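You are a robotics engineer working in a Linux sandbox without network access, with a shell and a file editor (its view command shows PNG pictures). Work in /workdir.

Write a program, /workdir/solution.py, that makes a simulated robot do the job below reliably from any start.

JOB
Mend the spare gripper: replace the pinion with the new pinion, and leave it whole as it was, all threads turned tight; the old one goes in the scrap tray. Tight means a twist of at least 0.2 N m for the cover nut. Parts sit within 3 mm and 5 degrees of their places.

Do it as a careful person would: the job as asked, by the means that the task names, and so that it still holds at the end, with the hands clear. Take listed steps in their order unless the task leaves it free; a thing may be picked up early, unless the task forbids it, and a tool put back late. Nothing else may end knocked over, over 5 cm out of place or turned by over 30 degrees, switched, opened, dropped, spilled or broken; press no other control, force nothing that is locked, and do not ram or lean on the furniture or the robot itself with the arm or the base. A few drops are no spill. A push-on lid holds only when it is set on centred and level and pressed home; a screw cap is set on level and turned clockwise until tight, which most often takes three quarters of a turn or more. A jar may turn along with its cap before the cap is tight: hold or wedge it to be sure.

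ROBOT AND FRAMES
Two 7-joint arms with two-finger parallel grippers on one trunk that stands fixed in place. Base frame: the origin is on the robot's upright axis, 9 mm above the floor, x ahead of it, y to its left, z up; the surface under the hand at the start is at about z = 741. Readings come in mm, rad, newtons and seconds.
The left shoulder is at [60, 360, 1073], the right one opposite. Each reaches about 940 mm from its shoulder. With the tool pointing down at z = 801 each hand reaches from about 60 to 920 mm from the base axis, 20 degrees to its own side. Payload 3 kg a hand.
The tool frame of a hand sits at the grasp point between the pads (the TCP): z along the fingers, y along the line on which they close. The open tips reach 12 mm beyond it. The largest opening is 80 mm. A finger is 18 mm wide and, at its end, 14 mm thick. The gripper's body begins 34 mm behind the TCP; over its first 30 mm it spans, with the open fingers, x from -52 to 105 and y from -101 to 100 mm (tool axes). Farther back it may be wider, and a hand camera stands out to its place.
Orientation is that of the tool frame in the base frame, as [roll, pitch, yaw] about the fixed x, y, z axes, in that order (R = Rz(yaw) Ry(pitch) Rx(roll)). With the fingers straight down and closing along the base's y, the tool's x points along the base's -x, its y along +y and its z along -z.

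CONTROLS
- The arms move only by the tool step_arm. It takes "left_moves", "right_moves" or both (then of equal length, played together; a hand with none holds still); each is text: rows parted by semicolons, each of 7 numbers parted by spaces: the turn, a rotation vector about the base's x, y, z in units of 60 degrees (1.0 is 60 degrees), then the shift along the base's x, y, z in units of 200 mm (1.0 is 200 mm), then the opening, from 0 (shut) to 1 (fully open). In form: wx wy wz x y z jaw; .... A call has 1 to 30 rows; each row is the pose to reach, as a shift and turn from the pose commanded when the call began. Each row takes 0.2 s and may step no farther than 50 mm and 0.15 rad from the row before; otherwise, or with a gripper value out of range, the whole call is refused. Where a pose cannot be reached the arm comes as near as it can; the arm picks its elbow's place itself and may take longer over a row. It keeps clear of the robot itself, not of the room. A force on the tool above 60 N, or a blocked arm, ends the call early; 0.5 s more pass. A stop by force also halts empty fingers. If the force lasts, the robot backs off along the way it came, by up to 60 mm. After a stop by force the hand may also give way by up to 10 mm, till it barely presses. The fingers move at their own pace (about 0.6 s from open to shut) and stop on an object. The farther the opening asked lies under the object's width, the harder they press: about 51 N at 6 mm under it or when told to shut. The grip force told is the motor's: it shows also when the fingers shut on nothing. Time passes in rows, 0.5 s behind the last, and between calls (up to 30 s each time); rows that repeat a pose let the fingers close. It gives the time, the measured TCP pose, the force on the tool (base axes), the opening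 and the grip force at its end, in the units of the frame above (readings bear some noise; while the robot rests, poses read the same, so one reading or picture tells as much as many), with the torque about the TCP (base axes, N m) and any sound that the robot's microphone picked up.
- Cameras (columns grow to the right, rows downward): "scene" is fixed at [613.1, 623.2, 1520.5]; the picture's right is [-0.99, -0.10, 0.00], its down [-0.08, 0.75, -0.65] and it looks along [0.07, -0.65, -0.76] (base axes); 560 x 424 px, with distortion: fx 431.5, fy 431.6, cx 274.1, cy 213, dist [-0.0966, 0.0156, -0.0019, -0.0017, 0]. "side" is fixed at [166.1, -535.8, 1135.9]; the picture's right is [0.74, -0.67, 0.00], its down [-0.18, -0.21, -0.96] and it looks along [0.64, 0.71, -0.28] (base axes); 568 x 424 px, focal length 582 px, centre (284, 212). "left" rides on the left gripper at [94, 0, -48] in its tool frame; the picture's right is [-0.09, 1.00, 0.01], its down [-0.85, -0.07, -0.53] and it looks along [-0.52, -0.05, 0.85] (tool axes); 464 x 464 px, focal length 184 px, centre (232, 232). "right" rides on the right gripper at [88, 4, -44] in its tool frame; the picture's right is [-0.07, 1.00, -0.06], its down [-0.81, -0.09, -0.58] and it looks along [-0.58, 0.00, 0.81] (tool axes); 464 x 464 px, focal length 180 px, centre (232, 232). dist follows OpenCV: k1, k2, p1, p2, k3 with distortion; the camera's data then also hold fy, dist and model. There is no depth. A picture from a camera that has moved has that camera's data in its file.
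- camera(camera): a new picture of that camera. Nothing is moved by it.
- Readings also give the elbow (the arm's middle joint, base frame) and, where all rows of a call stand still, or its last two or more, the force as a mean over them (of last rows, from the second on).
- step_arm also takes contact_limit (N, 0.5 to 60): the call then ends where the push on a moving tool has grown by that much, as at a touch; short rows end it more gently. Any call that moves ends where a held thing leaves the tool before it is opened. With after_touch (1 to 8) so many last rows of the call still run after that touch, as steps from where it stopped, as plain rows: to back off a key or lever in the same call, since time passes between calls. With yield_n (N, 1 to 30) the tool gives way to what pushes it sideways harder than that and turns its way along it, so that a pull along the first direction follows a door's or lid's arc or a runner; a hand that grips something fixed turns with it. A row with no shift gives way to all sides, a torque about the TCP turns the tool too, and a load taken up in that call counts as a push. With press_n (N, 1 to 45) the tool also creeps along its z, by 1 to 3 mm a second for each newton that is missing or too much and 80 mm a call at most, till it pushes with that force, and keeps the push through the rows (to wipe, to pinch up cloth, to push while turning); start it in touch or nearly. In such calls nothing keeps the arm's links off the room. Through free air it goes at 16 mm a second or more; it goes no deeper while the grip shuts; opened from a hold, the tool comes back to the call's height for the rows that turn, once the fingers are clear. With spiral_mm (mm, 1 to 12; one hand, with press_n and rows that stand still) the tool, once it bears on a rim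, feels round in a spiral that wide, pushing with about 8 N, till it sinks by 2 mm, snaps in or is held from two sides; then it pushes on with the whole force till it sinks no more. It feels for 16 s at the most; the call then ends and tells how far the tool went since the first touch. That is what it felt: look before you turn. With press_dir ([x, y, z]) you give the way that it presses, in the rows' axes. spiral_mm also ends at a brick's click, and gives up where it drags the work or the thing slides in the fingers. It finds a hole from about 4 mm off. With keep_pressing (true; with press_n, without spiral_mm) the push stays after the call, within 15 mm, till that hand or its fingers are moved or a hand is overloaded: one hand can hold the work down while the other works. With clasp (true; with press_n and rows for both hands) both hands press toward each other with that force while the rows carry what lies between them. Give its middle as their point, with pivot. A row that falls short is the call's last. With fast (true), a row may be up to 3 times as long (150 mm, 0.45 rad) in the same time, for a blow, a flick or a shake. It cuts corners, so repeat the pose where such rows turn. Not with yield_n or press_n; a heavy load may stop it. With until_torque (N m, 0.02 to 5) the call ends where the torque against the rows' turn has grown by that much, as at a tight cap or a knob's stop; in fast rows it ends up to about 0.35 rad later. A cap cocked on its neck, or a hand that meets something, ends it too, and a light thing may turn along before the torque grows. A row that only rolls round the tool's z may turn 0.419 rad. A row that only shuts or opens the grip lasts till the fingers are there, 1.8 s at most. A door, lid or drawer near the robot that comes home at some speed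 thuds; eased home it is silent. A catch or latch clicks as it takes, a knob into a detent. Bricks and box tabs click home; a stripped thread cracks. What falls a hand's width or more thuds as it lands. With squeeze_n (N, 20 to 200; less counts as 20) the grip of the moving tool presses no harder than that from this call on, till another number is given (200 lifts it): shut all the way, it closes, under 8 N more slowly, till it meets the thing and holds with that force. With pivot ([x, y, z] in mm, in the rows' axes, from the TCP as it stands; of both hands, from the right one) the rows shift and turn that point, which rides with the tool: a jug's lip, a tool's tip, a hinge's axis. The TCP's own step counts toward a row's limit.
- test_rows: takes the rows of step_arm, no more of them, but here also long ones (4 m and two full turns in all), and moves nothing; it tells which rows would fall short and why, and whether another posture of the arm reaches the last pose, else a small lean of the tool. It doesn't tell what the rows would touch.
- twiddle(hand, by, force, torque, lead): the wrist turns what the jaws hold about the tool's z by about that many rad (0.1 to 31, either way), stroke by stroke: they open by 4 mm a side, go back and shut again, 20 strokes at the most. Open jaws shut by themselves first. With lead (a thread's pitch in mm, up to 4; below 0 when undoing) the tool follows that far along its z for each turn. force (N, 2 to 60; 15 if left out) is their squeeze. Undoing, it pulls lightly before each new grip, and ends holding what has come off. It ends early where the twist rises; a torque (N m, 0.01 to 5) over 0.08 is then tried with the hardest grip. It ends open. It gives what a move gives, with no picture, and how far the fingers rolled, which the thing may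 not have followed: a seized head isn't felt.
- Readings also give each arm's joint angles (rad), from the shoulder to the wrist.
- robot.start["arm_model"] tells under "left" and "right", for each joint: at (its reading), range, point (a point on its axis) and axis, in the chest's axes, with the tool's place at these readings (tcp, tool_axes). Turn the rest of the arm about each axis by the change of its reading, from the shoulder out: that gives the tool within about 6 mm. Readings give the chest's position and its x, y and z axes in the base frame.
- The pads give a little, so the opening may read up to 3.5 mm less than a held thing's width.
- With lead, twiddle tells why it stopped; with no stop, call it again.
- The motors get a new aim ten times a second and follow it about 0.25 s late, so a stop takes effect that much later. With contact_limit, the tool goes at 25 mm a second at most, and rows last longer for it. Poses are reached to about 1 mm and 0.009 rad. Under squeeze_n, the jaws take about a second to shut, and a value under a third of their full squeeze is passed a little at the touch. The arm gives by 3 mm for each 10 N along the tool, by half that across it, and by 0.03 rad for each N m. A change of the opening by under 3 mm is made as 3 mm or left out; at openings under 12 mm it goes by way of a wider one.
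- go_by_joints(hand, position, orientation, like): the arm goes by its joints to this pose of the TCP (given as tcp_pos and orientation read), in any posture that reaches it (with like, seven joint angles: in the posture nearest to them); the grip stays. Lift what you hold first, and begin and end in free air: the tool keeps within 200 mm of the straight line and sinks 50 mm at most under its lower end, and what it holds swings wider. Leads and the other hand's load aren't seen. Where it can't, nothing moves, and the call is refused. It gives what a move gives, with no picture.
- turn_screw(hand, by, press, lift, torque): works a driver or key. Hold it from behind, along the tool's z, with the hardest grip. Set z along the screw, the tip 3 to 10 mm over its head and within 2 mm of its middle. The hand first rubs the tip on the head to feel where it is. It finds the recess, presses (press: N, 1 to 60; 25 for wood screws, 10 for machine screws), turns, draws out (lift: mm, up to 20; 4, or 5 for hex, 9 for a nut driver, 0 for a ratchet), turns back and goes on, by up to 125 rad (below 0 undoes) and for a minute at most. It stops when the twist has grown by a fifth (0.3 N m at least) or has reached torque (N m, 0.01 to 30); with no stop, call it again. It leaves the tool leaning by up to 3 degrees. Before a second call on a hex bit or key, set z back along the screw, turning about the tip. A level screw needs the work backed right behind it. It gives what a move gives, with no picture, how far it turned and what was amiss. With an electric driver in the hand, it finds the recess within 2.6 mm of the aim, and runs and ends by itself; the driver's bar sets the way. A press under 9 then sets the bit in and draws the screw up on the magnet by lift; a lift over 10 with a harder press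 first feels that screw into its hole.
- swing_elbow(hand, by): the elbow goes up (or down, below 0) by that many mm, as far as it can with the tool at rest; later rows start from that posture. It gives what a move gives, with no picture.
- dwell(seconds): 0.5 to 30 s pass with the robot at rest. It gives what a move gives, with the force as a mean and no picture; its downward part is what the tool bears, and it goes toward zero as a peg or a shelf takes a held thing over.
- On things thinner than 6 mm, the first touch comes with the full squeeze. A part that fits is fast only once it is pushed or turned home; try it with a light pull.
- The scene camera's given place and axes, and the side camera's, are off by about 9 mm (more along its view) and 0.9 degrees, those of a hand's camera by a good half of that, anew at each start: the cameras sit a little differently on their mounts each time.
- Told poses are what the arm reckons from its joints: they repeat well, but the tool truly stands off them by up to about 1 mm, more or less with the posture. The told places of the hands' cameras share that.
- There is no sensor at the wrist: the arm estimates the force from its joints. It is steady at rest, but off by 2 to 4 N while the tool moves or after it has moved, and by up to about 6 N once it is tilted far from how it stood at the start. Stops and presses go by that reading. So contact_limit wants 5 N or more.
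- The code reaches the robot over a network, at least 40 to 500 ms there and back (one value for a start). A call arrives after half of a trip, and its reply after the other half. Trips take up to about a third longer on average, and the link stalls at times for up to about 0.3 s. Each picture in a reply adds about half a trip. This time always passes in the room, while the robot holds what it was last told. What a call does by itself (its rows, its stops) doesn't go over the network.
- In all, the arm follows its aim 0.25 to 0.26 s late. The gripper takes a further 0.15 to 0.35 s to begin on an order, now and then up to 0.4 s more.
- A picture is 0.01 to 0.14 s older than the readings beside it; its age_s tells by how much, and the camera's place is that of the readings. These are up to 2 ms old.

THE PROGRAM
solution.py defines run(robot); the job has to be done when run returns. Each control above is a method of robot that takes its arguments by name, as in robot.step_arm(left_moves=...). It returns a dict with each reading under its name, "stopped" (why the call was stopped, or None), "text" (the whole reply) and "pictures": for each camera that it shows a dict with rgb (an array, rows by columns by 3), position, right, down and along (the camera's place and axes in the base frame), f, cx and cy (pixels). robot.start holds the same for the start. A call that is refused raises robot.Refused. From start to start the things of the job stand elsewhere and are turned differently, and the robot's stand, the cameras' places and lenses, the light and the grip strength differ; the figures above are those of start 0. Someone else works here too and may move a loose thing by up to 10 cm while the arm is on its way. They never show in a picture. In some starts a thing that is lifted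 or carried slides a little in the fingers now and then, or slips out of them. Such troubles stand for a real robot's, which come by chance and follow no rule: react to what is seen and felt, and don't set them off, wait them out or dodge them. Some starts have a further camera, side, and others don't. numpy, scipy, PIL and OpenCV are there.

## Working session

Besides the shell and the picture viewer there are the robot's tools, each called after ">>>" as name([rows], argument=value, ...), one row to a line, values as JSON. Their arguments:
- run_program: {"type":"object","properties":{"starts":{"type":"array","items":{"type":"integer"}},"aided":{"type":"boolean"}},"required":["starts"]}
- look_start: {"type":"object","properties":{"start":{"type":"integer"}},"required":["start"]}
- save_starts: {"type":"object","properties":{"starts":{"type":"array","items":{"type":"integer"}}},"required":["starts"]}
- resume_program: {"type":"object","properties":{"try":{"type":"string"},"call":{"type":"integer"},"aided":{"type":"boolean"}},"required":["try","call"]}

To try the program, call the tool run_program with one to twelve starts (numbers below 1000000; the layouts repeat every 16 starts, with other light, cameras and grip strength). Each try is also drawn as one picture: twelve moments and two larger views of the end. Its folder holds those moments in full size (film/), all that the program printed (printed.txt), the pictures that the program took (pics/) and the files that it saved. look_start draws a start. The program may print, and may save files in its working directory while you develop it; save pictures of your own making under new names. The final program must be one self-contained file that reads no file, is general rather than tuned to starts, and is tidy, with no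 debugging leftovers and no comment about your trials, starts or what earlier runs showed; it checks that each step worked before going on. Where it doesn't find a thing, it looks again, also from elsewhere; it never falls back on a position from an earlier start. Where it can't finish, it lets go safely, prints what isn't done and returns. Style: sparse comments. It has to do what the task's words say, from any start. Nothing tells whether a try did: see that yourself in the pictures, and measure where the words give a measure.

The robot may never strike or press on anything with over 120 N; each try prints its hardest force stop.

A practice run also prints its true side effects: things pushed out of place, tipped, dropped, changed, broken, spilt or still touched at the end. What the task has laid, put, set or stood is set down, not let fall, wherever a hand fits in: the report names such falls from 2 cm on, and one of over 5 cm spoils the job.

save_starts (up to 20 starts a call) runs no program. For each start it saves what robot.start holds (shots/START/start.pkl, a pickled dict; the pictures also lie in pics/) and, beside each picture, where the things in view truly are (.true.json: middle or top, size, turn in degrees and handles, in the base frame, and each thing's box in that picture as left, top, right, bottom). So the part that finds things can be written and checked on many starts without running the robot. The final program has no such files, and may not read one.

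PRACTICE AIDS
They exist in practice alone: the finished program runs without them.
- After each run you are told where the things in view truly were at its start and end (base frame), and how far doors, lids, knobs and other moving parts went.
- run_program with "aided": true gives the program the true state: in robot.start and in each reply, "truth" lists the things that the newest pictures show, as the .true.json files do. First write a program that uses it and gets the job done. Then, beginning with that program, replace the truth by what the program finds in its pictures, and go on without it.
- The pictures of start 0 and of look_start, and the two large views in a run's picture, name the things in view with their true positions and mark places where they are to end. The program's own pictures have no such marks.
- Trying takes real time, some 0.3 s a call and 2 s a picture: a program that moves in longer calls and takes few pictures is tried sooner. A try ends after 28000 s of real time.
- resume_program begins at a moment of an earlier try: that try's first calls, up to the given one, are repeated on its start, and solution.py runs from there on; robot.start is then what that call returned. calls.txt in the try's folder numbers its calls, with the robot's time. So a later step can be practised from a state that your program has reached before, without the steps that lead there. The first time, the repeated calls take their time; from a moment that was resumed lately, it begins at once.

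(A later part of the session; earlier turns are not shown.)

```bash
cd /workdir/dev; cat src/b_vision.py; cat build.py debug.py tracelist.py x_let.py lib.py ed.py
```

```text
# ---------------------------------------------------------------- pictures

def ramp(x, low, high):
    return np.clip((x - low) / (high - low), 0, 1).astype(np.float32)


def sample(image, uv):
    uv = np.asarray(uv, np.float32)
    shape = uv.shape[:-1]
    if uv.ndim != 3:
        uv = uv.reshape(-1, shape[-1] if shape else 1, 2)
    out = cv2.remap(image, uv[..., 0], uv[..., 1], cv2.INTER_LINEAR, borderMode=cv2.BORDER_REPLICATE)
    return out.reshape(shape + image.shape[2:])


def hand_boxes(width):
    """The fingers and the palm as boxes in the tool frame."""
    boxes = [(vec(-33, -102, -110), vec(33, 102, -34))]
    for low, high in (((-9, 0, -10), (9, 14, 12)), ((-10, 5, -22), (10, 21, -10)), ((-11, 3, -34), (11, 27, -22))):
        low, high = vec(*low) + (0, width / 2, 0), vec(*high) + (0, width / 2, 0)
        boxes += [(low, high), (vec(low[0], -high[1], low[2]), vec(high[0], -low[1], high[2]))]
    return boxes


def blocked(eye, points, boxes, margin=0.0):
    """Tells for each point whether a box lies between it and the eye."""
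    rays = points - eye
    rays = np.where(np.abs(rays) < 1e-6, 1e-6, rays)
    hit = np.zeros(points.shape[:-1], bool)
    for low, high in boxes:
        a, b = (low - margin - eye) / rays, (high + margin - eye) / rays
        hit |= np.maximum(np.minimum(a, b).max(-1), 0) < np.minimum(np.maximum(a, b).min(-1), 1)
    return hit


class View:
    """A hand camera's picture, white-balanced, with the poses at which it was taken."""

    def __init__(self, picture, tool, width, mount=None):
        rgb = picture["rgb"].astype(np.float32)
        coarse = cv2.blur(rgb, (5, 5))[::4, ::4].reshape(-1, 3) + 1
        rgb /= np.median(coarse / coarse.mean(1, keepdims=True), axis=0) * np.median(coarse.mean(1))
        self.rgb = rgb
        self.grey = rgb.mean(2)
        r, g, b = cv2.split(cv2.GaussianBlur(rgb, (0, 0), 0.7))
        warmth = (r - np.minimum(g, b)) / (r + np.minimum(g, b) + 0.15)
        blue = ramp((b - r) / (b + r + 0.15), 0.10, 0.22)
        self.colour = {"blue": blue, "warm": ramp(warmth, 0.24, 0.40), "brown": ramp(warmth, 0.05, 0.12),
                       "pale": (1 - ramp(warmth, 0.11, 0.18)) * (1 - blue)}
        axes = np.array([picture[k] for k in ("right", "down", "along")], float).T
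        self.told = Pose(picture["position"], Rotation.from_matrix(axes).as_matrix())
        self.f = float(picture["f"])
        self.centre = vec(picture["cx"], picture["cy"]) - 0.5
        self.tool, self.width = tool, width
        self.remount(mount)

    def remount(self, mount):
        self.camera = self.told * (mount or Pose())

    def project(self, points):
        q = self.camera.local(points)
        return self.centre + self.f * q[..., :2] / np.maximum(q[..., 2:], 1.0)

    def on_plane(self, uv, z):
        uv = (np.asarray(uv, float) - self.centre) / self.f
        rays = np.concatenate([uv, np.ones_like(uv[..., :1])], -1) @ self.camera.R.T
        return self.camera.p + rays * (z - self.camera.p[2]) / np.minimum(rays[..., 2:], -1e-3)

    def sees(self, points, margin=3.0):
        uv = self.project(points)
        inside = ((uv > 3) & (uv < vec(*self.grey.shape[::-1]) - 4)).all(-1)
        eye, points = self.tool.local(self.camera.p), self.tool.local(points)
        return inside & ~blocked(eye, points, hand_boxes(self.width), margin)


class Shape:
    """A part as convex solids of one colour; its origin is the middle of its foot."""

    def __init__(self, colour, solids):
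        self.colour, self.solids = colour, solids
        self.points = np.vstack(solids)


def outline(view, points):
    hull = cv2.convexHull(view.project(points).astype(np.float32), returnPoints=False)[:, 0]
    return hull, view.project(points[hull])


def depth_inside(polygon, uv):
    edge = np.roll(polygon, -1, 0) - polygon
    normal = np.c_[edge[:, 1], -edge[:, 0]] / (np.linalg.norm(edge, axis=1, keepdims=True) + 1e-9)
    return ((polygon * normal).sum(1) - uv @ normal.T).min(1)


def contour(view, parts, index, scale, margin):
    """Visible points (in the part's frame) of a part's silhouette and their outward normals in the picture."""
    shape, pose = parts[index]
    hulls = [[outline(view, p(solid * scale)) for solid in s.solids] for s, p in parts]
    points, normals = [], []
    for k, (solid, (order, polygon)) in enumerate(zip(shape.solids, hulls[index])):
        edge = np.roll(polygon, -1, 0) - polygon
        length = np.linalg.norm(edge, axis=1) + 1e-9
        ends = np.cumsum(length)
        along = np.linspace(0, ends[-1], int(np.clip(ends[-1] / 2, 16, 140)), endpoint=False)
        i = np.searchsorted(ends, along)
        rest = ((ends[i] - along) / length[i])[:, None]
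        point = rest * solid[order[i]] + (1 - rest) * solid[np.roll(order, -1)[i]]
        world = pose(point * scale)
        uv, keep = view.project(world), view.sees(world, margin)
        for j, others in enumerate(hulls):
            for m, (_, other) in enumerate(others):
                if (j, m) != (index, k):
                    middle = parts[j][1](parts[j][0].solids[m].mean(0) * scale)
                    in_front = middle[2] > pose.p[2] and (j == index or middle[2] > world[:, 2].min() - 5)
                    if j == index or in_front:
                        keep &= depth_inside(other, uv) < -1.5
        points.append(point[keep])
        normals.append((np.c_[edge[i, 1], -edge[i, 0]] / length[i, None])[keep])
    return np.vstack(points), np.vstack(normals)


def find_edges(view, colour, uv, normals, span):
    """How far along each normal the colour ends, and whether it does."""
    steps = np.arange(-span - 2, span + 2.01, 0.5)
    share = sample(view.colour[colour], uv[:, None] + normals[:, None] * steps[:, None])
    drop = (share[:, :-8] + share[:, 2:-6] - share[:, 6:-2] - share[:, 8:]) / 2
    best = (drop - 0.2 * np.abs(steps[4:-4]) / span).argmax(1)
    offset = steps[4:-4][best]
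    fine = np.linspace(-2, 2, 9)
    for _ in range(2):
        rgb = sample(view.rgb, uv[:, None] + normals[:, None] * (offset[:, None] + fine)[..., None])
        slope = np.maximum((np.diff(rgb, axis=1) * (rgb[:, -1:] - rgb[:, :1])).sum(2), 0) ** 2 + 1e-12
        offset = offset + slope @ (fine[1:] - 0.25) / slope.sum(1)
    return offset, drop[np.arange(len(uv)), best] > 0.55


def fit_outlines(views, model, start, spread, spans=(12, 8, 5, 3, 2, 2), margin=3.0):
    """Fits model(x) -> (parts, scale, mount) to colour edges; gives x and the share of edges that agree."""
    start, spread = np.array(start, float), np.array(spread, float)
    x, agree = start.copy(), 0.0

    def place(values):
        parts, scale, mount = model(values)
        if mount is not None:
            for view in views:
                view.remount(mount)
        return parts, scale

    def misfit(values):
        parts, scale = place(values)
        return np.concatenate([(view.project(parts[i][1](points * scale)) * normals).sum(1) - goal
                               for view, i, points, normals, goal in matches])

    for span in spans:
        parts, scale = place(x)
        matches, total = [], 0
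        for view, i in itertools.product(views, range(len(parts))):
            points, normals = contour(view, parts, i, scale, margin)
            if len(points):
                uv = view.project(parts[i][1](points * scale))
                offset, ok = find_edges(view, parts[i][0].colour, uv, normals, span)
                matches.append((view, i, points[ok], normals[ok], ((uv * normals).sum(1) + offset)[ok]))
                total += len(points)
        if sum(len(m[2]) for m in matches) < 12:
            return x, 0.0
        for _ in range(3):
            error = misfit(x)
            slopes = np.array([(misfit(x + d * 1e-3) - error) * 1e3 for d in np.diag(spread)])
            weighted = slopes / (1 + (error / (0.25 * span)) ** 2) / span ** 2
            x -= spread * np.linalg.solve(weighted @ slopes.T + np.eye(len(x)), weighted @ error + (x - start) / spread)
        agree = float((np.abs(misfit(x)) < 1.0).sum()) / total
    return x, agree


def edge_field(view, tint):
    """Per pixel, the edge's direction as a doubled-angle vector, and a penalty for the wrong colour."""
    dy, dx = np.gradient(np.log(cv2.GaussianBlur(view.rgb, (0, 0), 0.7) + 0.15), axis=(0, 1))
    field = np.dstack([(dx * dx - dy * dy).sum(2), 2 * (dx * dy).sum(2)])
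    field /= np.linalg.norm(field, axis=2, keepdims=True) + 0.004
    return np.dstack([field, 0.6 * (cv2.dilate(view.colour[tint], np.ones((3, 3))) - 1)])


class Wireframe:
    """The edges of upright prisms (outline, bottom, top) and of holes, and from where each can be seen."""

    def __init__(self, prisms, holes):
        self.prisms = prisms
        lines = [(a, b - a, True) for hole in holes for a, b in zip(hole, np.roll(hole, -1, 0))]
        for polygon, bottom, top in prisms:
            sides = np.roll(polygon, -1, 0) - polygon
            for corner, side, before in zip(polygon, sides, np.roll(sides, 1, 0)):
                lines += [(corner + z * UP, side, True) for z in (bottom, top) if norm(side) > 1.7]
                lines.append((corner + bottom * UP, (top - bottom) * UP, np.cross(unit(before), unit(side))[2] > 0.5))
        samples = [(start + way * (k + 0.5) / count, unit(way), sharp) for start, way, sharp in lines
                   for count in [math.ceil(norm(way) / 7)] for k in range(count)]
        points, ways, sharp = (np.array(column) for column in zip(*samples))
        self.directions = np.float32([toward(2.4 * k) * math.sqrt(1 - z * z) + z * UP
                                      for k, z in enumerate(np.linspace(-0.997, 0.997, 400))])
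        steps = self.directions[:, None] * np.arange(1.5, 40, 1.5)[:, None, None, None]
        seen = ~self.inside(points + steps).any(0) & (sharp | ~self.inside(points - steps).any(0))
        keep = seen.mean(0) > 0.03
        self.points, self.ways, self.seen = points[keep], np.float32(ways[keep]), np.float32(seen[:, keep])
        self.middle = (points.min(0) + points.max(0)) / 2

    def inside(self, points):
        x, y, z = np.moveaxis(points, -1, 0)
        radius, angle, hit = np.hypot(x, y), np.arctan2(y, x), False
        for polygon, bottom, top in self.prisms:
            x, y, _ = np.linspace(polygon, np.roll(polygon, -1, 0), 20).reshape(-1, 3).T
            rim = np.interp(angle, np.arctan2(y, x), np.hypot(x, y), period=math.tau)
            hit = hit | (radius < rim - 0.25) & (z > bottom + 0.1) & (z < top - 0.1)
        return hit

    def agreement(self, view, field, free, R, middles, scale):
        """How well the edges that are free to be seen lie on the picture's, for many poses at once."""
        axes, origin = np.float32(view.camera.R.T @ R), np.float32(view.camera.local(middles))
        q = axes @ np.float32((self.points - self.middle).T * scale) + origin[..., None]
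        way = axes @ self.ways.T
        x, y = q[:, 0] / np.maximum(q[:, 2], 1), q[:, 1] / np.maximum(q[:, 2], 1)
        a, b = way[:, 1] - y * way[:, 2], x * way[:, 2] - way[:, 0]
        found = sample(field, np.stack([x, y], -1) * view.f + np.float32(view.centre))
        seen = self.seen[(np.einsum("ni,nij->nj", -origin, axes) @ self.directions.T).argmax(1)] * free
        count, weight = seen.sum(1) + 1, seen / (a * a + b * b + 0.1)
        total = (found[..., 2] * seen).sum(1)
        # As a covariance, so that plain straight edges score nothing.
        for shown, wanted in ((found[..., 0], (a * a - b * b) * weight), (found[..., 1], 2 * a * b * weight)):
            total += (shown * wanted).sum(1) - (shown * seen).sum(1) * wanted.sum(1) / count
        return total / np.sqrt(count * ((self.seen @ free).mean() + 1))

    def match(self, views, tint, scale, guess, shifts, turns, axes):
        """Searches the pose by shifts and turns about the axes, or in any attitude; gives it and its score."""
        def poses(x):
            return Rotation.from_rotvec(x[:, 3:] @ axes.T).as_matrix() @ guess.R, middle + x[:, :3] @ axes.T

        def scores(x):
            placed = poses(x)
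            return np.mean([self.agreement(view, field, free, *placed, scale)
                            for view, field, free in zip(views, fields, frees)], axis=0) - (x * x) @ pull

        rng, middle = np.random.default_rng(0), guess(self.middle * scale)
        spread = np.r_[shifts, turns or (9, 9, 9)]
        pull = 0.003 / (spread + 1e-9) ** 2
        x = rng.normal(0, spread, (2000 if turns else 24000, 6))
        frees = [np.float32(view.sees(guess(self.points * scale), 0.5) | (not turns)) for view in views]
        if not turns:
            x[:, 3:] = Rotation.random(len(x), rng).as_rotvec()
            x[::5, 3:5] = 0
        stride = (spread > 0) / np.repeat((1, np.linalg.norm(self.points - self.middle, axis=1).mean()), 3)
        sharp = [edge_field(view, tint) for view in views]
        for blur, count, steps in ((2, len(x) // 50, (2.5, 2, 1.5, 1.5, 1)), (1, 100, (1.5, 1.2, 1, 0.8, 0.6, 0.6)),
                                   (0.4, 30, np.geomspace(0.7, 0.1, 12))):
            fields = [cv2.GaussianBlur(field, (0, 0), blur * view.f / max(view.camera.local(middle)[2], 50))
                      for view, field in zip(views, sharp)]
            x = x[np.argsort(-np.concatenate([scores(x[i:i + 2000]) for i in range(0, len(x), 2000)]))]
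            normals = poses(x)[0][:, :, 2]
            same_way_up = normals @ normals[0] > 0
            x = np.vstack([x[same_way_up][:count // 2], x[~same_way_up][:count // 2]])
            for step in steps:
                trials = x[:, None] + rng.normal(0, step * stride, (len(x), 10, 6)) * (np.arange(10) > 0)[:, None]
                x = trials[np.arange(len(x)), scores(trials.reshape(-1, 6)).reshape(-1, 10).argmax(1)]
        final = scores(x)
        R, middle = (values[final.argmax()] for values in poses(x))
        return Pose(middle - R @ self.middle * scale, R), final.max()
import glob,sys
src=''.join(open(f).read() for f in sorted(glob.glob('/workdir/dev/src/*.py')))
if 'final' not in sys.argv:
    src+='\n'+open('/workdir/dev/tracelist.py').read()+open('/workdir/dev/debug.py').read()
    for f in sys.argv[1:]: src+=open('/workdir/dev/'+f).read()
compile(src,'s','exec'); open('/workdir/solution.py','w').write(src); print(len(src.split('\n')),'lines')


# ================================================================ development only
import pickle, time, traceback
np.set_printoptions(suppress=True, precision=1, linewidth=200)
_D = {"n": 0, "truth": {}, "shots": [], "depth": 0}


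def _f(v):
    if isinstance(v, Pose):
        return "P(%s %s)" % (np.round(v.p, 1), np.round(Rotation.from_matrix(v.R if v.R[2, 2] > 0 else v.R @ FLIP).as_euler("xyz", degrees=True), 1))
    if isinstance(v, (Arm, Part)):
        return v.name
    if isinstance(v, View):
        return "V%s" % getattr(v, "n", "")
    if isinstance(v, (list, tuple)):
        return "[" + ", ".join(_f(a) for a in v[:8]) + "]"
    if isinstance(v, float):
        return "%.2f" % v
    if isinstance(v, np.ndarray):
        return np.array2string(v, precision=2 if v.size and np.abs(v).max() < 5 else 1) if v.size < 20 else "arr"
    if callable(v):
        return getattr(v, "__name__", "fn")
    return str(v)


_LOG = open("log.txt", "w")
_print = print


def print(*a, **k):
    _print(*a, **k, file=_LOG, flush=True)
    if str(a[0]).startswith(("Trouble", "Not done", "The gripper", "X")):
        _print(*a, **k)


def _log(*a):
    print("%4d" % _D["n"], " " * _D["depth"], *a)


def _trace(owner, name, enter=True, args=True):
    fn = getattr(owner, name) if owner else globals()[name]

    def wrapped(*a, **k):
        shown = ", ".join(_f(v) for v in a if not isinstance(v, Bench)) if args else ""
        if enter:
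            _log(">", name, shown, "t=%.0f" % _D.get("t", 0))
        _D["depth"] += 1
        try:
            out = fn(*a, **k)
        except Exception as e:
            _log("!", name, repr(e))
            raise
        finally:
            _D["depth"] -= 1
        if out is not None or not enter:
            _log("<", name, "" if enter else shown, "=", _f(out))
        return out
    wrapped.__name__ = name
    if owner:
        setattr(owner, name, wrapped)
    else:
        globals()[name] = wrapped


_call = Rig.call


def _dcall(self, control, **k):
    o = _call(self, control, **k)
    _D["n"] += 1
    if _D["n"] > 2500 or time.time() - _D.setdefault("t0", time.time()) > 3000:
        raise RuntimeError("WATCHDOG calls")
    _D["t"] = o.get("t", _D.get("t", 0))
    _D["reply"] = o
    extra = [l for l in o["text"].split("\n") if l.strip() and not l.startswith(("left_", "right_", "chest", "t:")) and "joints allow" not in l and "stops so far" not in l]
    if control != "camera" and (extra or o["stopped"]) and not (k.get("contact_limit") == 8 and len(extra) == 1):
        h = "left" if "left_moves" in k else "right"
        _log("  ~", h, {a: b for a, b in k.items() if "moves" not in a}, " | ".join(extra).replace("the force on the tool changed by as much as was asked; the commanded pose now lies on the row's line, as far along as the tool got", "touch")[:330], o.get(h + "_tcp_pos"), "F", o.get(h + "_force"), "T", o.get(h + "_torque"), "w", o.get(h + "_width"))
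    return o


Rig.call = _dcall
_look = Arm.look


def _dlook(self):
    v = _look(self)
    o = _D["reply"]
    v.n = len(_D["shots"])
    p = dict(o["pictures"][self.name])
    p.update(cam=self.name, tcp=v.tool.p, R=v.tool.R, width=v.width, truth=o.get("truth"), call=_D["n"],
             mount=self.mount and (self.mount.p, self.mount.R), part=self.part and self.part.name, grip=self.part and (self.grip.p, self.grip.R))
    _D["shots"].append(p)
    news = []
    for t in o.get("truth") or []:
        if "centre" in t:
            key = (t["name"], tuple(t["centre"]), t["yaw"], t.get("tilt"))
            if key not in _D["truth"]:
                _D["truth"][key] = 1
                rel = v.tool.local(t["centre"])
                news.append("%s %s y%s t%s" % (t["name"], [int(c) for c in t["centre"]], int(t["yaw"]), t.get("tilt")) + (" rel%s" % np.round(rel, 1) if norm(rel) < 30 else ""))
    if news:
        _log("  TRUE V%d" % v.n, "; ".join(news))
    return v


Arm.look = _dlook
for _n in TRACE_IN:
    for _c in (Bench, Repair):
        if _n in vars(_c):
            _trace(_c, _n)
for _n in TRACE_OUT:
    for _c in (Bench, Repair, Part, Pinion, Nut, Cover, Arm):
        if _n in vars(_c):
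            _trace(_c, _n, False, _n not in ("match",))
    if _n in globals():
        _trace(None, _n, False, False)
_run, _init = run, Bench.__init__


def _dinit(self, robot):
    _D["job"] = self
    _init(self, robot)


Bench.__init__ = _dinit


def run(robot):
    t0 = time.process_time()
    try:
        import signal

        def _alarm(*a):
            raise RuntimeError("WATCHDOG")
        signal.signal(signal.SIGVTALRM, _alarm)
        signal.setitimer(signal.ITIMER_VIRTUAL, 900)
    except Exception as e:
        _print("no watchdog", e)
    try:
        _run(robot)
    except Exception:
        print("CRASH", traceback.format_exc()[-1500:])
        _print("CRASH", traceback.format_exc().strip().split("\n")[-1][:150])
    j = _D["job"]
    print("END calls", _D["n"], "pics", len(_D["shots"]), "t", _D.get("t"), "cpu %.0f" % (time.process_time() - t0))
    pickle.dump(_D["shots"], open("shots.pkl", "wb"))
    pickle.dump({"scale": j.scale, "table": j.table, "frame": j.frame and (j.frame.p, j.frame.R),
                 "arms": {a.name: a.frame and (a.frame.p, a.frame.R, a.mount.p, a.mount.R) for a in j.arms}}, open("job.pkl", "wb"))
TRACE_IN = "find find_tray remove_nut fit_nut remove_cover scrap_pinion fit pick make_safe put_aside insert start_thread".split()
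TRACE_OUT = "spot_work calibrate sightings free_spot upright_grasp any_grasp grip bring lower match locate check_grip sits set_down spot_tray strokes".split()

# test harness: lets parts fall on purpose to exercise the recovery
_play2 = Arm.play
_X = {"lifts": 0, "grip": None, "left": None}


def _xplay(self, poses, **k):
    if "rng" not in _X:
        _X["rng"] = np.random.default_rng(int(abs(self.rig.robot.start["left_tcp_pos"][0]) * 10) + int(self.rig.robot.start["pictures"]["left"]["f"] * 10))
        _X["plan"] = set(_X["rng"].choice(8, XN, replace=False, p=np.array(XP) / sum(XP)).tolist())
    if self.part and self.part is not _X["grip"]:
        _X["left"] = None
        if _X.get("step") in _X["plan"]:
            _X["plan"].discard(_X["step"])
            _X["left"] = int(_X["rng"].integers(6, 19))
    _X["grip"] = self.part
    if self.part and _X["left"] is not None:
        if len(poses) > _X["left"]:
            n, _X["left"] = _X["left"], None
            chunk = (poses + poses[-1:] * 3)[:n + 2]
            rows = [np.r_[turn_of(p.R @ self.aim.R.T) * 3 / math.pi, (p.p - self.aim.p) / 200, 0 if i < n - 1 else (self.width + 14) / 80] for i, p in enumerate(chunk)]
            self.rig.call("step_arm", **{self.name + "_moves": "; ".join(" ".join("%.5f" % v for v in r) for r in rows)})
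            self.aim, self.jaw = self.pose, self.width
            part, self.part = self.part, None
            part.pose, part.lost = self.pose * self.grip, True
            _X["grip"] = None
            print("X let fall", part.name, _D["job"].frame.local(part.pose.p))
            raise Failed("test drop")
        _X["left"] -= len(poses)
    return _play2(self, poses, **k)


Arm.play = _xplay
_persist = Repair.persist


def _xpersist(self, step):
    _X["step"] = _X.get("step", -2) + 1
    return _persist(self, step)


Repair.persist = _xpersist
XN, XP = 3, [1] * 8
import glob,pickle,sys,time
import numpy as np
np.set_printoptions(suppress=True,precision=2,linewidth=220)
exec(''.join(open(f).read() for f in sorted(glob.glob('/workdir/dev/src/*.py'))))
from PIL import Image
def load(r): return pickle.load(open(f'/workdir/runs/{r}/shots.pkl','rb'))
def V(p,mount=None): return View(p,Pose(p['tcp'],p['R']),p['width'],mount)
def save(im,n='a'): Image.fromarray(im).save(f'/workdir/dev/{n}.png')
def show(v,X,rad,sz=400,pts=(),g=110):
    q=v.project(np.array(X,float)); w=rad*v.f/v.camera.local(X)[2]; k=2*w/sz
    im=cv2.warpAffine(v.rgb,np.array([[k,0,q[0]-w],[0,k,q[1]-w]]),(sz,sz),flags=cv2.INTER_CUBIC|cv2.WARP_INVERSE_MAP)
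    im=np.clip(im*g,0,255).astype(np.uint8)
    if len(pts):
        for u in (v.project(np.array(pts,float))-q+w)/k:
            if abs(u).max()<1e4: cv2.circle(im,(int(round(u[0])),int(round(u[1]))),1,(0,255,0),-1)
    return im
def cpts(v,parts,s,m=3): return np.vstack([parts[i][1](contour(v,parts,i,s,m)[0]*s) for i in range(len(parts))])
def tile(ims,c):
    ims=list(ims); ims+= [np.zeros_like(ims[0])]*(-len(ims)%c)
    return np.vstack([np.hstack(ims[i:i+c]) for i in range(0,len(ims),c)])
def job(r): return pickle.load(open(f'/workdir/runs/{r}/job.pkl','rb'))
def VM(p,J):
    a=J['arms'][p['cam']]; return V(p,Pose(a[2],a[3]))
def thing(S,name):
    for p in S:
        for t in p['truth'] or []:
            if t['name']==name: return t
def mk(n,s):
    if 'pinion' in n: return Pinion(n,'pale' if 'new' in n else 'brown',s,None)
    return Nut(n,'blue',s,None) if 'nut' in n else Cover(n,'warm',s,None)
def wpts(p,v):
    W=p.wire; return p.pose(p.points[W.seen[(W.directions@p.pose.local(v.camera.p)).argmax()]>0])
class FakeRobot:
    Refused=KeyError
    def __init__(s): s.start=pickle.load(open('/workdir/shots/0/start.pkl','rb'))
def bench(J):
    B=Repair(FakeRobot());B.frame=Pose(*J['frame']);B.scale=J['scale'];B.table=J['table']
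    for a in B.arms:
        q=J['arms'][a.name];a.frame=Pose(q[0],q[1]);a.mount=Pose(q[2],q[3])
    pins = [ring(4, top, 6, y) for y, top in ((-STUD, STUD_TOP), (0, SHAFT_TOP), (STUD, STUD_TOP))]
    B.fixture = B.frame(np.vstack([box_cloud(at_height(low, -DECK), high) for low, high in FIXTURE]+pins)*B.scale)
    return B

def sub(p,*pairs):
    p='/workdir/dev/src/'+p; s=open(p).read()
    for a,b in pairs:
        assert s.count(a)==1,(p,a,s.count(a))
        s=s.replace(a,b)
    open(p,'w').write(s)
def cut(p,a,b,new):
    p='/workdir/dev/src/'+p; s=open(p).read()
    assert s.count(a)==1,(p,a,s.count(a))
    i=s.index(a); j=s.index(b,i+1) if b else len(s)
    open(p,'w').write(s[:i]+new+s[j:])
```

```bash
cd /workdir; ls; ls runs | tail -30; ls runs/021_start42; cut -c1-220 runs/021_start42/log.txt | grep -v "^  *step_arm" | sed -n 1,200p
```

```text
dev
pics
runs
shots
solution.py
start0
018_start13
018_start8
018_start9
019_start14
019_start15
019_start16
019_start17
019_start18
019_start19
019_start20
019_start21
019_start22
019_start23
019_start24
019_start27
020_start12
020_start4
020_start5
021_start32
021_start33
021_start34
021_start35
021_start36
021_start37
021_start38
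021_start39
021_start40
021_start41
021_start42
021_start43
calls.txt
film
film.png
job.pkl
log.txt
pics
printed.txt
shots.pkl
solution.py
   2  < spot_work  = P([760.3 -96.5 806. ] [ 0.   0.  -1.6])
   4     TRUE V0 new pinion [754, -375, 767] y178 t0; gear cover [753, -95, 828] y-92 t0; cover nut [754, -41, 832] y-92 t0; cover nut [751, -149, 832] y-92 t0; scrap tray [859, 134, 769] y-69 t0; gripper leaflet [987, -
  19  < calibrate left, P([760.3 -96.5 806. ] [ 0.   0.  -1.6]) = [752.8 -95.  815.9  -0.    1.    0.1   0.1  -3.1   2.1  -6.1   0.   -0.    0. ]
  36  < calibrate right, P([752.8 -95.  815.9] [ 0.   0.  -1.7]) = [753.  -95.  817.2  -0.    1.   -0.2   0.1   0.7   2.7   4.7   0.    0.    0. ]
  36  > find_tray  t=54
  42   < spot_tray  = [P([853.3 132.4 774. ] [ 0.   0.  21.1]), [57.6 55.6]]
  44   < spot_tray  = [P([859.4 133.7 774. ] [ 0.  0. 21.]), [49.3 56.2]]
  44  > find new pinion t=66
  51    < match  = [P([700.4 -37.8 820. ] [85.5  4.  40.4]), 0.19]
  51    < match  = [P([ 709.9 -131.7  818.2] [30.  48.  35.5]), 0.20]
  51    < match  = [P([ 754.8 -376.3  755.3] [-3.7 -3.6 -6.3]), 0.32]
  51    < match  = [P([ 736.  -194.   775.1] [ 61.6 -39.6 105.3]), 0.16]
  51    < match  = [P([ 852.  -191.9  743. ] [ 12.5  -0.1 -19.7]), 0.14]
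  51    < match  = [P([ 799.5 -173.5  836.6] [ -40.4   -8.1 -107.1]), 0.11]
  51    < match  = [P([ 650.7 -112.3  825.1] [  53.1  -73.3 -153.8]), 0.12]
  51    < match  = [P([ 833.1 -118.8  841.2] [ 18.8 -43.  135.8]), 0.16]
  51    < match  = [P([ 915.8 -330.2  794. ] [-19.6  10.1 -61.8]), 0.21]
  51    < match  = [P([ 841.3 -117.4  834.1] [10.3 47.9 -7.4]), 0.18]
  51    < match  = [P([ 978.9 -217.4  757.4] [  48.2   23.5 -103.3]), 0.24]
  51    < match  = [P([ 887.2 -410.   774.5] [-84.5  -3.6 166.4]), 0.18]
  51    < match  = [P([ 988.1 -388.4  770.8] [-52.   41.7 107. ]), 0.16]
  51   < sightings new pinion, [V20, V21, V22], [] = [[ 754.2 -375.4  767. ], [ 969.6 -218.5  764.6], [ 911.4 -330.4  783.1]]
  57    < match  = [P([ 754.4 -375.1  754.5] [ -0.3   0.3 147. ]), 0.45]
  57    < match  = [P([ 754.3 -375.1  754.5] [  0.    0.  146.7]), 0.45]
  57   < locate right, new pinion, [ 754.2 -375.4  767. ] = True
  57  > remove_nut -1 t=99
  57   < sits right cover nut, P([ 751.6 -149.2  823.2] [ 0.   0.  -1.5]), 8.80 = True
  57   < strokes right, right cover nut, [ 751.6 -149.2  823.2] = [0, -0.90, 1.50]
 135   > put_aside right t=283
 135    < free_spot right cover nut, [ 751.6 -149.2  863.3], [right], 45 = [ 737.9 -290.   754. ]
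 136       ~ right {} every row is in reach None F None T None w None
 138        ~ right {'contact_limit': 6.0} stopped in row 14 (right hand): touch [738.5, -290.3, 773.2] F [0.9, 1.4, 0.6] T [0.03, 0.06, 0.06] w 27.9
 138     < lower right, P([ 737.9 -290.   771.9] [-0.   0.  -1.6]) = 1.27
 140    < set_down right, [ 737.9 -290.   754. ] = True
 140  > remove_nut 1 t=293
 140   < sits left cover nut, P([754.4 -40.8 823.2] [ 0.   0.  -1.5]), 8.80 = True
 140   < strokes right, left cover nut, [754.4 -40.8 823.2] = [0, -0.77, 1.63]
 218   > put_aside right t=475
 218    < free_spot left cover nut, [754.3 -40.8 863.3], [right], 45 = [662.9  85.  754. ]
 219       ~ right {} every row is in reach None F None T None w None
X let fall left cover nut [-39.8 105.9  14.4]
 220     ! set_down Failed('test drop')
 220    ! put_aside Failed('test drop')
 220   ! remove_nut Failed('test drop')
Trouble: test drop
 220  > make_safe  t=477
 223  > remove_nut 1 t=483
 223   > find left cover nut t=483
 225      TRUE V26 cover nut [726, -1, 772] y-131 t0; cover nut [737, -290, 764] y170 t0
 231     < match  = [P([725.7  -1.4 761.4] [   2.4    1.8 -142.2]), 0.62]
 231     < match  = [P([725.8  -1.1 761.2] [  3.   -1.  -62.7]), 0.62]
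 231     < match  = [P([726.   -1.2 761.1] [  3.4  -1.5 -62.8]), 0.62]
 231     < match  = [P([ 736.9 -292.1  753.3] [  3.    3.4 157.1]), 0.59]
 231     < match  = [P([725.5  -1.4 761.2] [-0.3 -2.4 -5.1]), 0.54]
 231     < match  = [P([724.9  -0.9 759.8] [  0.    2.1 -84.5]), 0.54]
 231     < match  = [P([709.9  19.2 755.9] [  3.3 -30.9  21.9]), -0.43]
 231     < match  = [P([725.   -0.3 761. ] [  0.6   4.  -76.3]), 0.60]
 231     < match  = [P([725.2  -0.3 761.2] [  1.6   3.1 -76.2]), 0.60]
 231     < match  = [P([725.8  -0.3 761.2] [  5.1   0.6 -47.6]), 0.53]
 231     < match  = [P([726.6  -0.6 761.3] [   5.1    4.4 -103.2]), 0.60]
 231     < match  = [P([725.   -1.3 760.8] [   0.4   -0.2 -138.9]), 0.59]
 231     < match  = [P([725.1   0.9 759.8] [  -7.9    4.1 -148.1]), 0.50]
 231    < sightings left cover nut, [V26, V27, V28, V29], arr = [[725.4  -1.2 769.7]]
 242     < match  = [P([726.5  -1.4 763.5] [-4.  -0.9 63.3]), 0.59]
 242     < match  = [P([725.6  -1.2 763.2] [ 0.   0.  62.9]), 0.57]
 242    < locate right, left cover nut, [725.4  -1.2 769.7] = True
 242   < sits left cover nut, P([754.4 -40.8 823.2] [ 0.   0.  -1.5]), 8.80 = False
 242   > pick left cover nut t=538
 252     < match  = [P([726.2  -1.2 763.1] [-3.5 -0.6 65.7]), 0.59]
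 252     < match  = [P([725.3  -1.  763.1] [ 0.   0.  65.3]), 0.57]
 252    < locate right, left cover nut = True
 252    < upright_grasp right, left cover nut, 0.00 = None
 253       ~ right {} every row is in reach None F None T None w None
 253    < any_grasp right, left cover nut = P([725.3   7.4 783. ] [ 0.   8.8 90. ])
 257    < grip right, left cover nut, P([725.3   7.4 783. ] [ 0.   8.8 90. ]), 38.30, 9 = True
 257   < pick  = right
 257   > put_aside right t=568
 257    < free_spot left cover nut, [725.3   7.4 793. ], [right], 45 = [662.9  85.  754. ]
 258       ~ right {} every row is in reach None F None T None w None
 260        ~ right {'contact_limit': 6.0} stopped in row 14 (right hand): touch [667.7, 84.9, 778.9] F [0.9, 0.9, 1.4] T [-0.01, 0.05, 0.1] w 27.3
 260     < lower right, P([667.5  84.9 777.7] [ 0.  -8.7 -1.6]) = 1.19
 262    < set_down right, [662.9  85.  754. ] = True
 262  > remove_cover  t=579
 262   > pick cover t=579
 265       TRUE V40 cover nut [664, 84, 764] y134 t0
 269     < match  = [P([752.9 -94.6 816.4] [ 0.  -1.4 -1.7]), 0.54]
 269     < match  = [P([752.7 -94.7 816.2] [ 0.   0.  -1.6]), 0.53]
 269    < locate right, cover = True
 269    < upright_grasp right, cover, 0.00 = P([752.7 -94.7 836.8] [ 0.   0.  -1.6])
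 273    < grip right, cover, P([752.7 -94.7 836.8] [ 0.   0.  -1.6]), 41.36, 29.86 = True
 273   < pick  = right
 273   > put_aside right t=599
 273    < free_spot cover, [752.7 -94.7 858.8], [right], 45 = [ 602.9 -260.   754. ]
 274       ~ right {} every row is in reach None F None T None w None
 276        ~ right {'contact_limit': 6.0} stopped in row 14 (right hand): touch [603.6, -259.9, 775.0] F [1.6, 2.7, 2.0] T [-0.39, 0.02, 0.03] w 33.0
 276     < lower right, P([ 603.3 -260.   774.9] [ 0.   0.  -1.6]) = 0.09
 278    < set_down right, [ 602.9 -260.   754. ] = True
 278  > scrap_pinion  t=609
 278   > find_tray  t=609
 281      TRUE V43 gear cover [603, -260, 766] y-92 t0
 281    < spot_tray  = [P([860.3 133.3 774. ] [ 0.   0.  21.1]), [49.8 56.8]]
 281   > pick old pinion, [860.3 133.3 774. ] t=616
 283       TRUE V44 pinion [753, -95, 815] y-92 t0
 287     < match  = [P([753.4 -95.3 801.6] [ -2.9   1.9 118.9]), 0.31]
 287     < match  = [P([752.8 -95.5 800.9] [  0.    0.  118.1]), 0.29]
 287    < locate left, old pinion = True
 287    < upright_grasp left, old pinion, 0.24 = None
 287    < any_grasp left, old pinion = None
 287    < any_grasp right, old pinion = None
 287    ! pick Failed('the old pinion lies where it cannot be gripped')
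 287   ! scrap_pinion Failed('the old pinion lies where it cannot be gripped')
Trouble: the old pinion lies where it cannot be gripped
 287  > make_safe  t=624
 291  > scrap_pinion  t=636
 291   > find_tray  t=636
 293    < spot_tray  = [P([859.8 133.3 774. ] [ 0.   0.  20.9]), [49.4 56.7]]
 293   > pick old pinion, [859.8 133.3 774. ] t=641
 299     < match  = [P([753.1 -95.5 801.7] [ -2.3   2.5 118.6]), 0.32]
 299     < match  = [P([752.6 -95.2 801.2] [  0.   0. 118.]), 0.30]
 299    < locate left, old pinion = True
 299    < upright_grasp left, old pinion, 0.24 = P([750.9 -95.4 829.8] [ -0.  -13.8   8.4])
 303    < grip left, old pinion, P([750.9 -95.4 829.8] [ -0.  -13.8   8.4]), 27.81, 16.31 = True
 303   < pick  = left
 305     TRUE V51 pinion [821, 144, 833] y-100 t14 rel[ 1.3 -0.1 15.8]
 305   < spot_tray  = [P([860.  131.9 774. ] [ 0.   0.  20.4]), [53.3 58.1]]
 306      ~ left {} left hand would fall short: row 4, 5, 6, 7, 12, 13, 14, 15 (row 4: the arm is stretched; short by 5.0 mm and 0.279 rad; another posture of the arm reaches the last pose) None F None T None w None
 307      ~ left {} left hand would fall short: row 3, 4, 5, 6, 7, 12, 13, 14 (row 3: the arm is stretched; short by 3.0 mm and 0.07 rad; another posture of the arm reaches the last pose) None F None T None w None
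 308      ~ left {} left hand would fall short: row 3, 4, 5, 6, 7, 8 (row 3: the arm is stretched; short by 5.0 mm and 0.209 rad; another posture of the arm reaches the last pose) None F None T None w None
 309      ~ left {} left hand would fall short: row 3, 4, 5, 6, 7, 8, 12, 13 (row 3: the arm is stretched; short by 4.0 mm and 0.14 rad; another posture of the arm reaches the last pose) None F None T None w None
 309   < set_down left, [859.8 133.3 758. ] = False
 309   ! scrap_pinion Failed('the old pinion could not be set into the scrap tray')
Trouble: the old pinion could not be set into the scrap tray
 309  > make_safe  t=665
 310   > put_aside left t=667
 310    < free_spot old pinion, [822.3 143.8 869. ], [left], 45 = [737.9 130.  754. ]
 311       ~ left {} every row is in reach None F None T None w None
 313        ~ left {'contact_limit': 6.0} stopped in row 15 (left hand): touch [743.2, 129.7, 788.2] F [1.4, -2.5, 0.0] T [0.12, 0.29, -0.25] w 18.6
 313     < lower left, P([743.1 129.8 787.3] [-0.  13.8 -1.6]) = 0.93
 315    < set_down left, [737.9 130.  754. ] = True
 319  > scrap_pinion  t=683
 319   > find_tray  t=683
 321      TRUE V52 pinion [745, 133, 767] y-104 t0
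 321    < spot_tray  = [P([859.5 133.9 774. ] [ 0.   0.  20.8]), [49.4 56.5]]
 321   > pick old pinion, [859.5 133.9 774. ] t=687
 327     < match  = [P([744.8 132.7 754.6] [-1.6 -1.  76.3]), 0.43]
 327     < match  = [P([744.4 132.5 754.6] [ 0.   0.  76.2]), 0.43]
 327    < locate left, old pinion = True
 327    < upright_grasp left, old pinion, 0.24 = P([742.8 132.6 783.1] [  0.  -13.8  -1.6])
 331    < grip left, old pinion, P([742.8 132.6 783.1] [  0.  -13.8  -1.6]), 27.81, 16.31 = True
 331   < pick  = left
 333     TRUE V56 pinion [823, 143, 832] y-102 t14 rel[ 1.4 -0.7 16.7]
 333   < spot_tray  = [P([860.5 132.3 774. ] [ 0.   0.  20.5]), [53.4 58.1]]
 334      ~ left {} left hand would fall short: row 4, 5, 6, 7, 12, 13, 14, 15 (row 4: the arm is stretched; short by 5.0 mm and 0.279 rad; another posture of the arm reaches the last pose) None F None T None w None
 335      ~ left {} left hand would fall short: row 3, 4, 5, 6, 7, 12, 13, 14 (row 3: the arm is stretched; short by 4.0 mm and 0.14 rad; another posture of the arm reaches the last pose) None F None T None w None
 336      ~ left {} left hand would fall short: row 3, 4, 5, 6, 7, 8 (row 3: the arm is stretched; short by 5.0 mm and 0.279 rad; another posture of the arm reaches the last pose) None F None T None w None
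 337      ~ left {} left hand would fall short: row 3, 4, 5, 6, 7, 8, 12, 13 (row 3: the arm is stretched; short by 4.0 mm and 0.209 rad; another posture of the arm reaches the last pose) None F None T None w None
 337   < set_down left, [859.5 133.9 758. ] = False
 337   ! scrap_pinion Failed('the old pinion could not be set into the scrap tray')
Trouble: the old pinion could not be set into the scrap tray
 337  > make_safe  t=706
 338   > put_aside left t=708
 338    < free_spot old pinion, [824.8 143.6 869. ], [left], 45 = [737.9 130.  754. ]
 339       ~ left {} every row is in reach None F None T None w None
 341        ~ left {'contact_limit': 6.0} stopped in row 13 (left hand): touch [743.2, 129.5, 789.0] F [0.3, -0.7, -0.1] T [0.15, 0.14, -0.07] w 18.6
 341     < lower left, P([743.5 129.8 786.9] [-0.  13.8 -1.6]) = 2.06
 343    < set_down left, [737.9 130.  754. ] = True
 347  > scrap_pinion  t=723
 347   > find_tray  t=723
 349      TRUE V57 pinion [741, 131, 767] y-103 t0
 349    < spot_tray  = [P([860.  132.9 774. ] [ 0.   0.  20.8]), [49.5 56.6]]
 349   > pick old pinion, [860.  132.9 774. ] t=727
 355     < match  = [P([741.1 130.9 753.5] [-0.5 -1.  46.9]), 0.43]
 355     < match  = [P([740.9 130.9 753.7] [ 0.   0.  46.8]), 0.43]
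 355    < locate left, old pinion = True
 355    < upright_grasp left, old pinion, 0.24 = P([739.2 130.9 782.2] [  0.  -13.8  -1.6])
 359    < grip left, old pinion, P([739.2 130.9 782.2] [  0.  -13.8  -1.6]), 27.81, 16.31 = True
 359   < pick  = left
 361     TRUE V61 pinion [820, 144, 833] y-102 t13 rel[ 2.7  0.7 15.3]
 361   < spot_tray  = [P([860.2 132.1 774. ] [ 0.   0.  20.5]), [53.2 58.2]]
 362      ~ left {} left hand would fall short: row 4, 5, 6, 7, 12, 13, 14, 15 (row 4: the arm is stretched; short by 5.0 mm and 0.279 rad; another posture of the arm reaches the last pose) None F None T None w None
 363      ~ left {} left hand would fall short: row 3, 4, 5, 6, 7, 12, 13, 14 (row 3: the arm is stretched; short by 3.0 mm and 0.07 rad; another posture of the arm reaches the last pose) None F None T None w None
 364      ~ left {} left hand would fall short: row 3, 4, 5, 6, 7, 8 (row 3: the arm is stretched; short by 5.0 mm and 0.209 rad; another posture of the arm reaches the last pose) None F None T None w None
 365      ~ left {} left hand would fall short: row 3, 4, 5, 6, 7, 8, 12, 13 (row 3: the arm is stretched; short by 4.0 mm and 0.14 rad; another posture of the arm reaches the last pose) None F None T None w None
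 365   < set_down left, [860.  132.9 758. ] = False
 365   ! scrap_pinion Failed('the old pinion could not be set into the scrap tray')
Trouble: the old pinion could not be set into the scrap tray
 365  > make_safe  t=747
 366   > put_aside left t=749
 366    < free_spot old pinion, [822.5 143.4 868.9], [left], 45 = [737.9 130.  754. ]
 367       ~ left {} every row is in reach None F None T None w None
 369        ~ left {'contact_limit': 6.0} stopped in row 14 (left hand): touch [744.2, 129.6, 788.2] F [1.8, -1.7, 1.8] T [0.11, 0.37, -0.12] w 18.6
 369     < lower left, P([743.7 129.8 787.1] [ 0.  13.5 -1.6]) = 1.14
 371    < set_down left, [737.9 130.  754. ] = True
 375  > scrap_pinion  t=765
 375   > find_tray  t=765
 377      TRUE V62 pinion [744, 134, 767] y-105 t0
 377    < spot_tray  = [P([859.8 133.6 774. ] [ 0.   0.  20.9]), [49.6 56.6]]
 377   > pick old pinion, [859.8 133.6 774. ] t=770
 383     < match  = [P([744.1 133.8 753.6] [ -1.1   1.5 135.3]), 0.44]
 383     < match  = [P([743.8 133.9 753.4] [  0.   0. 135.]), 0.45]
```

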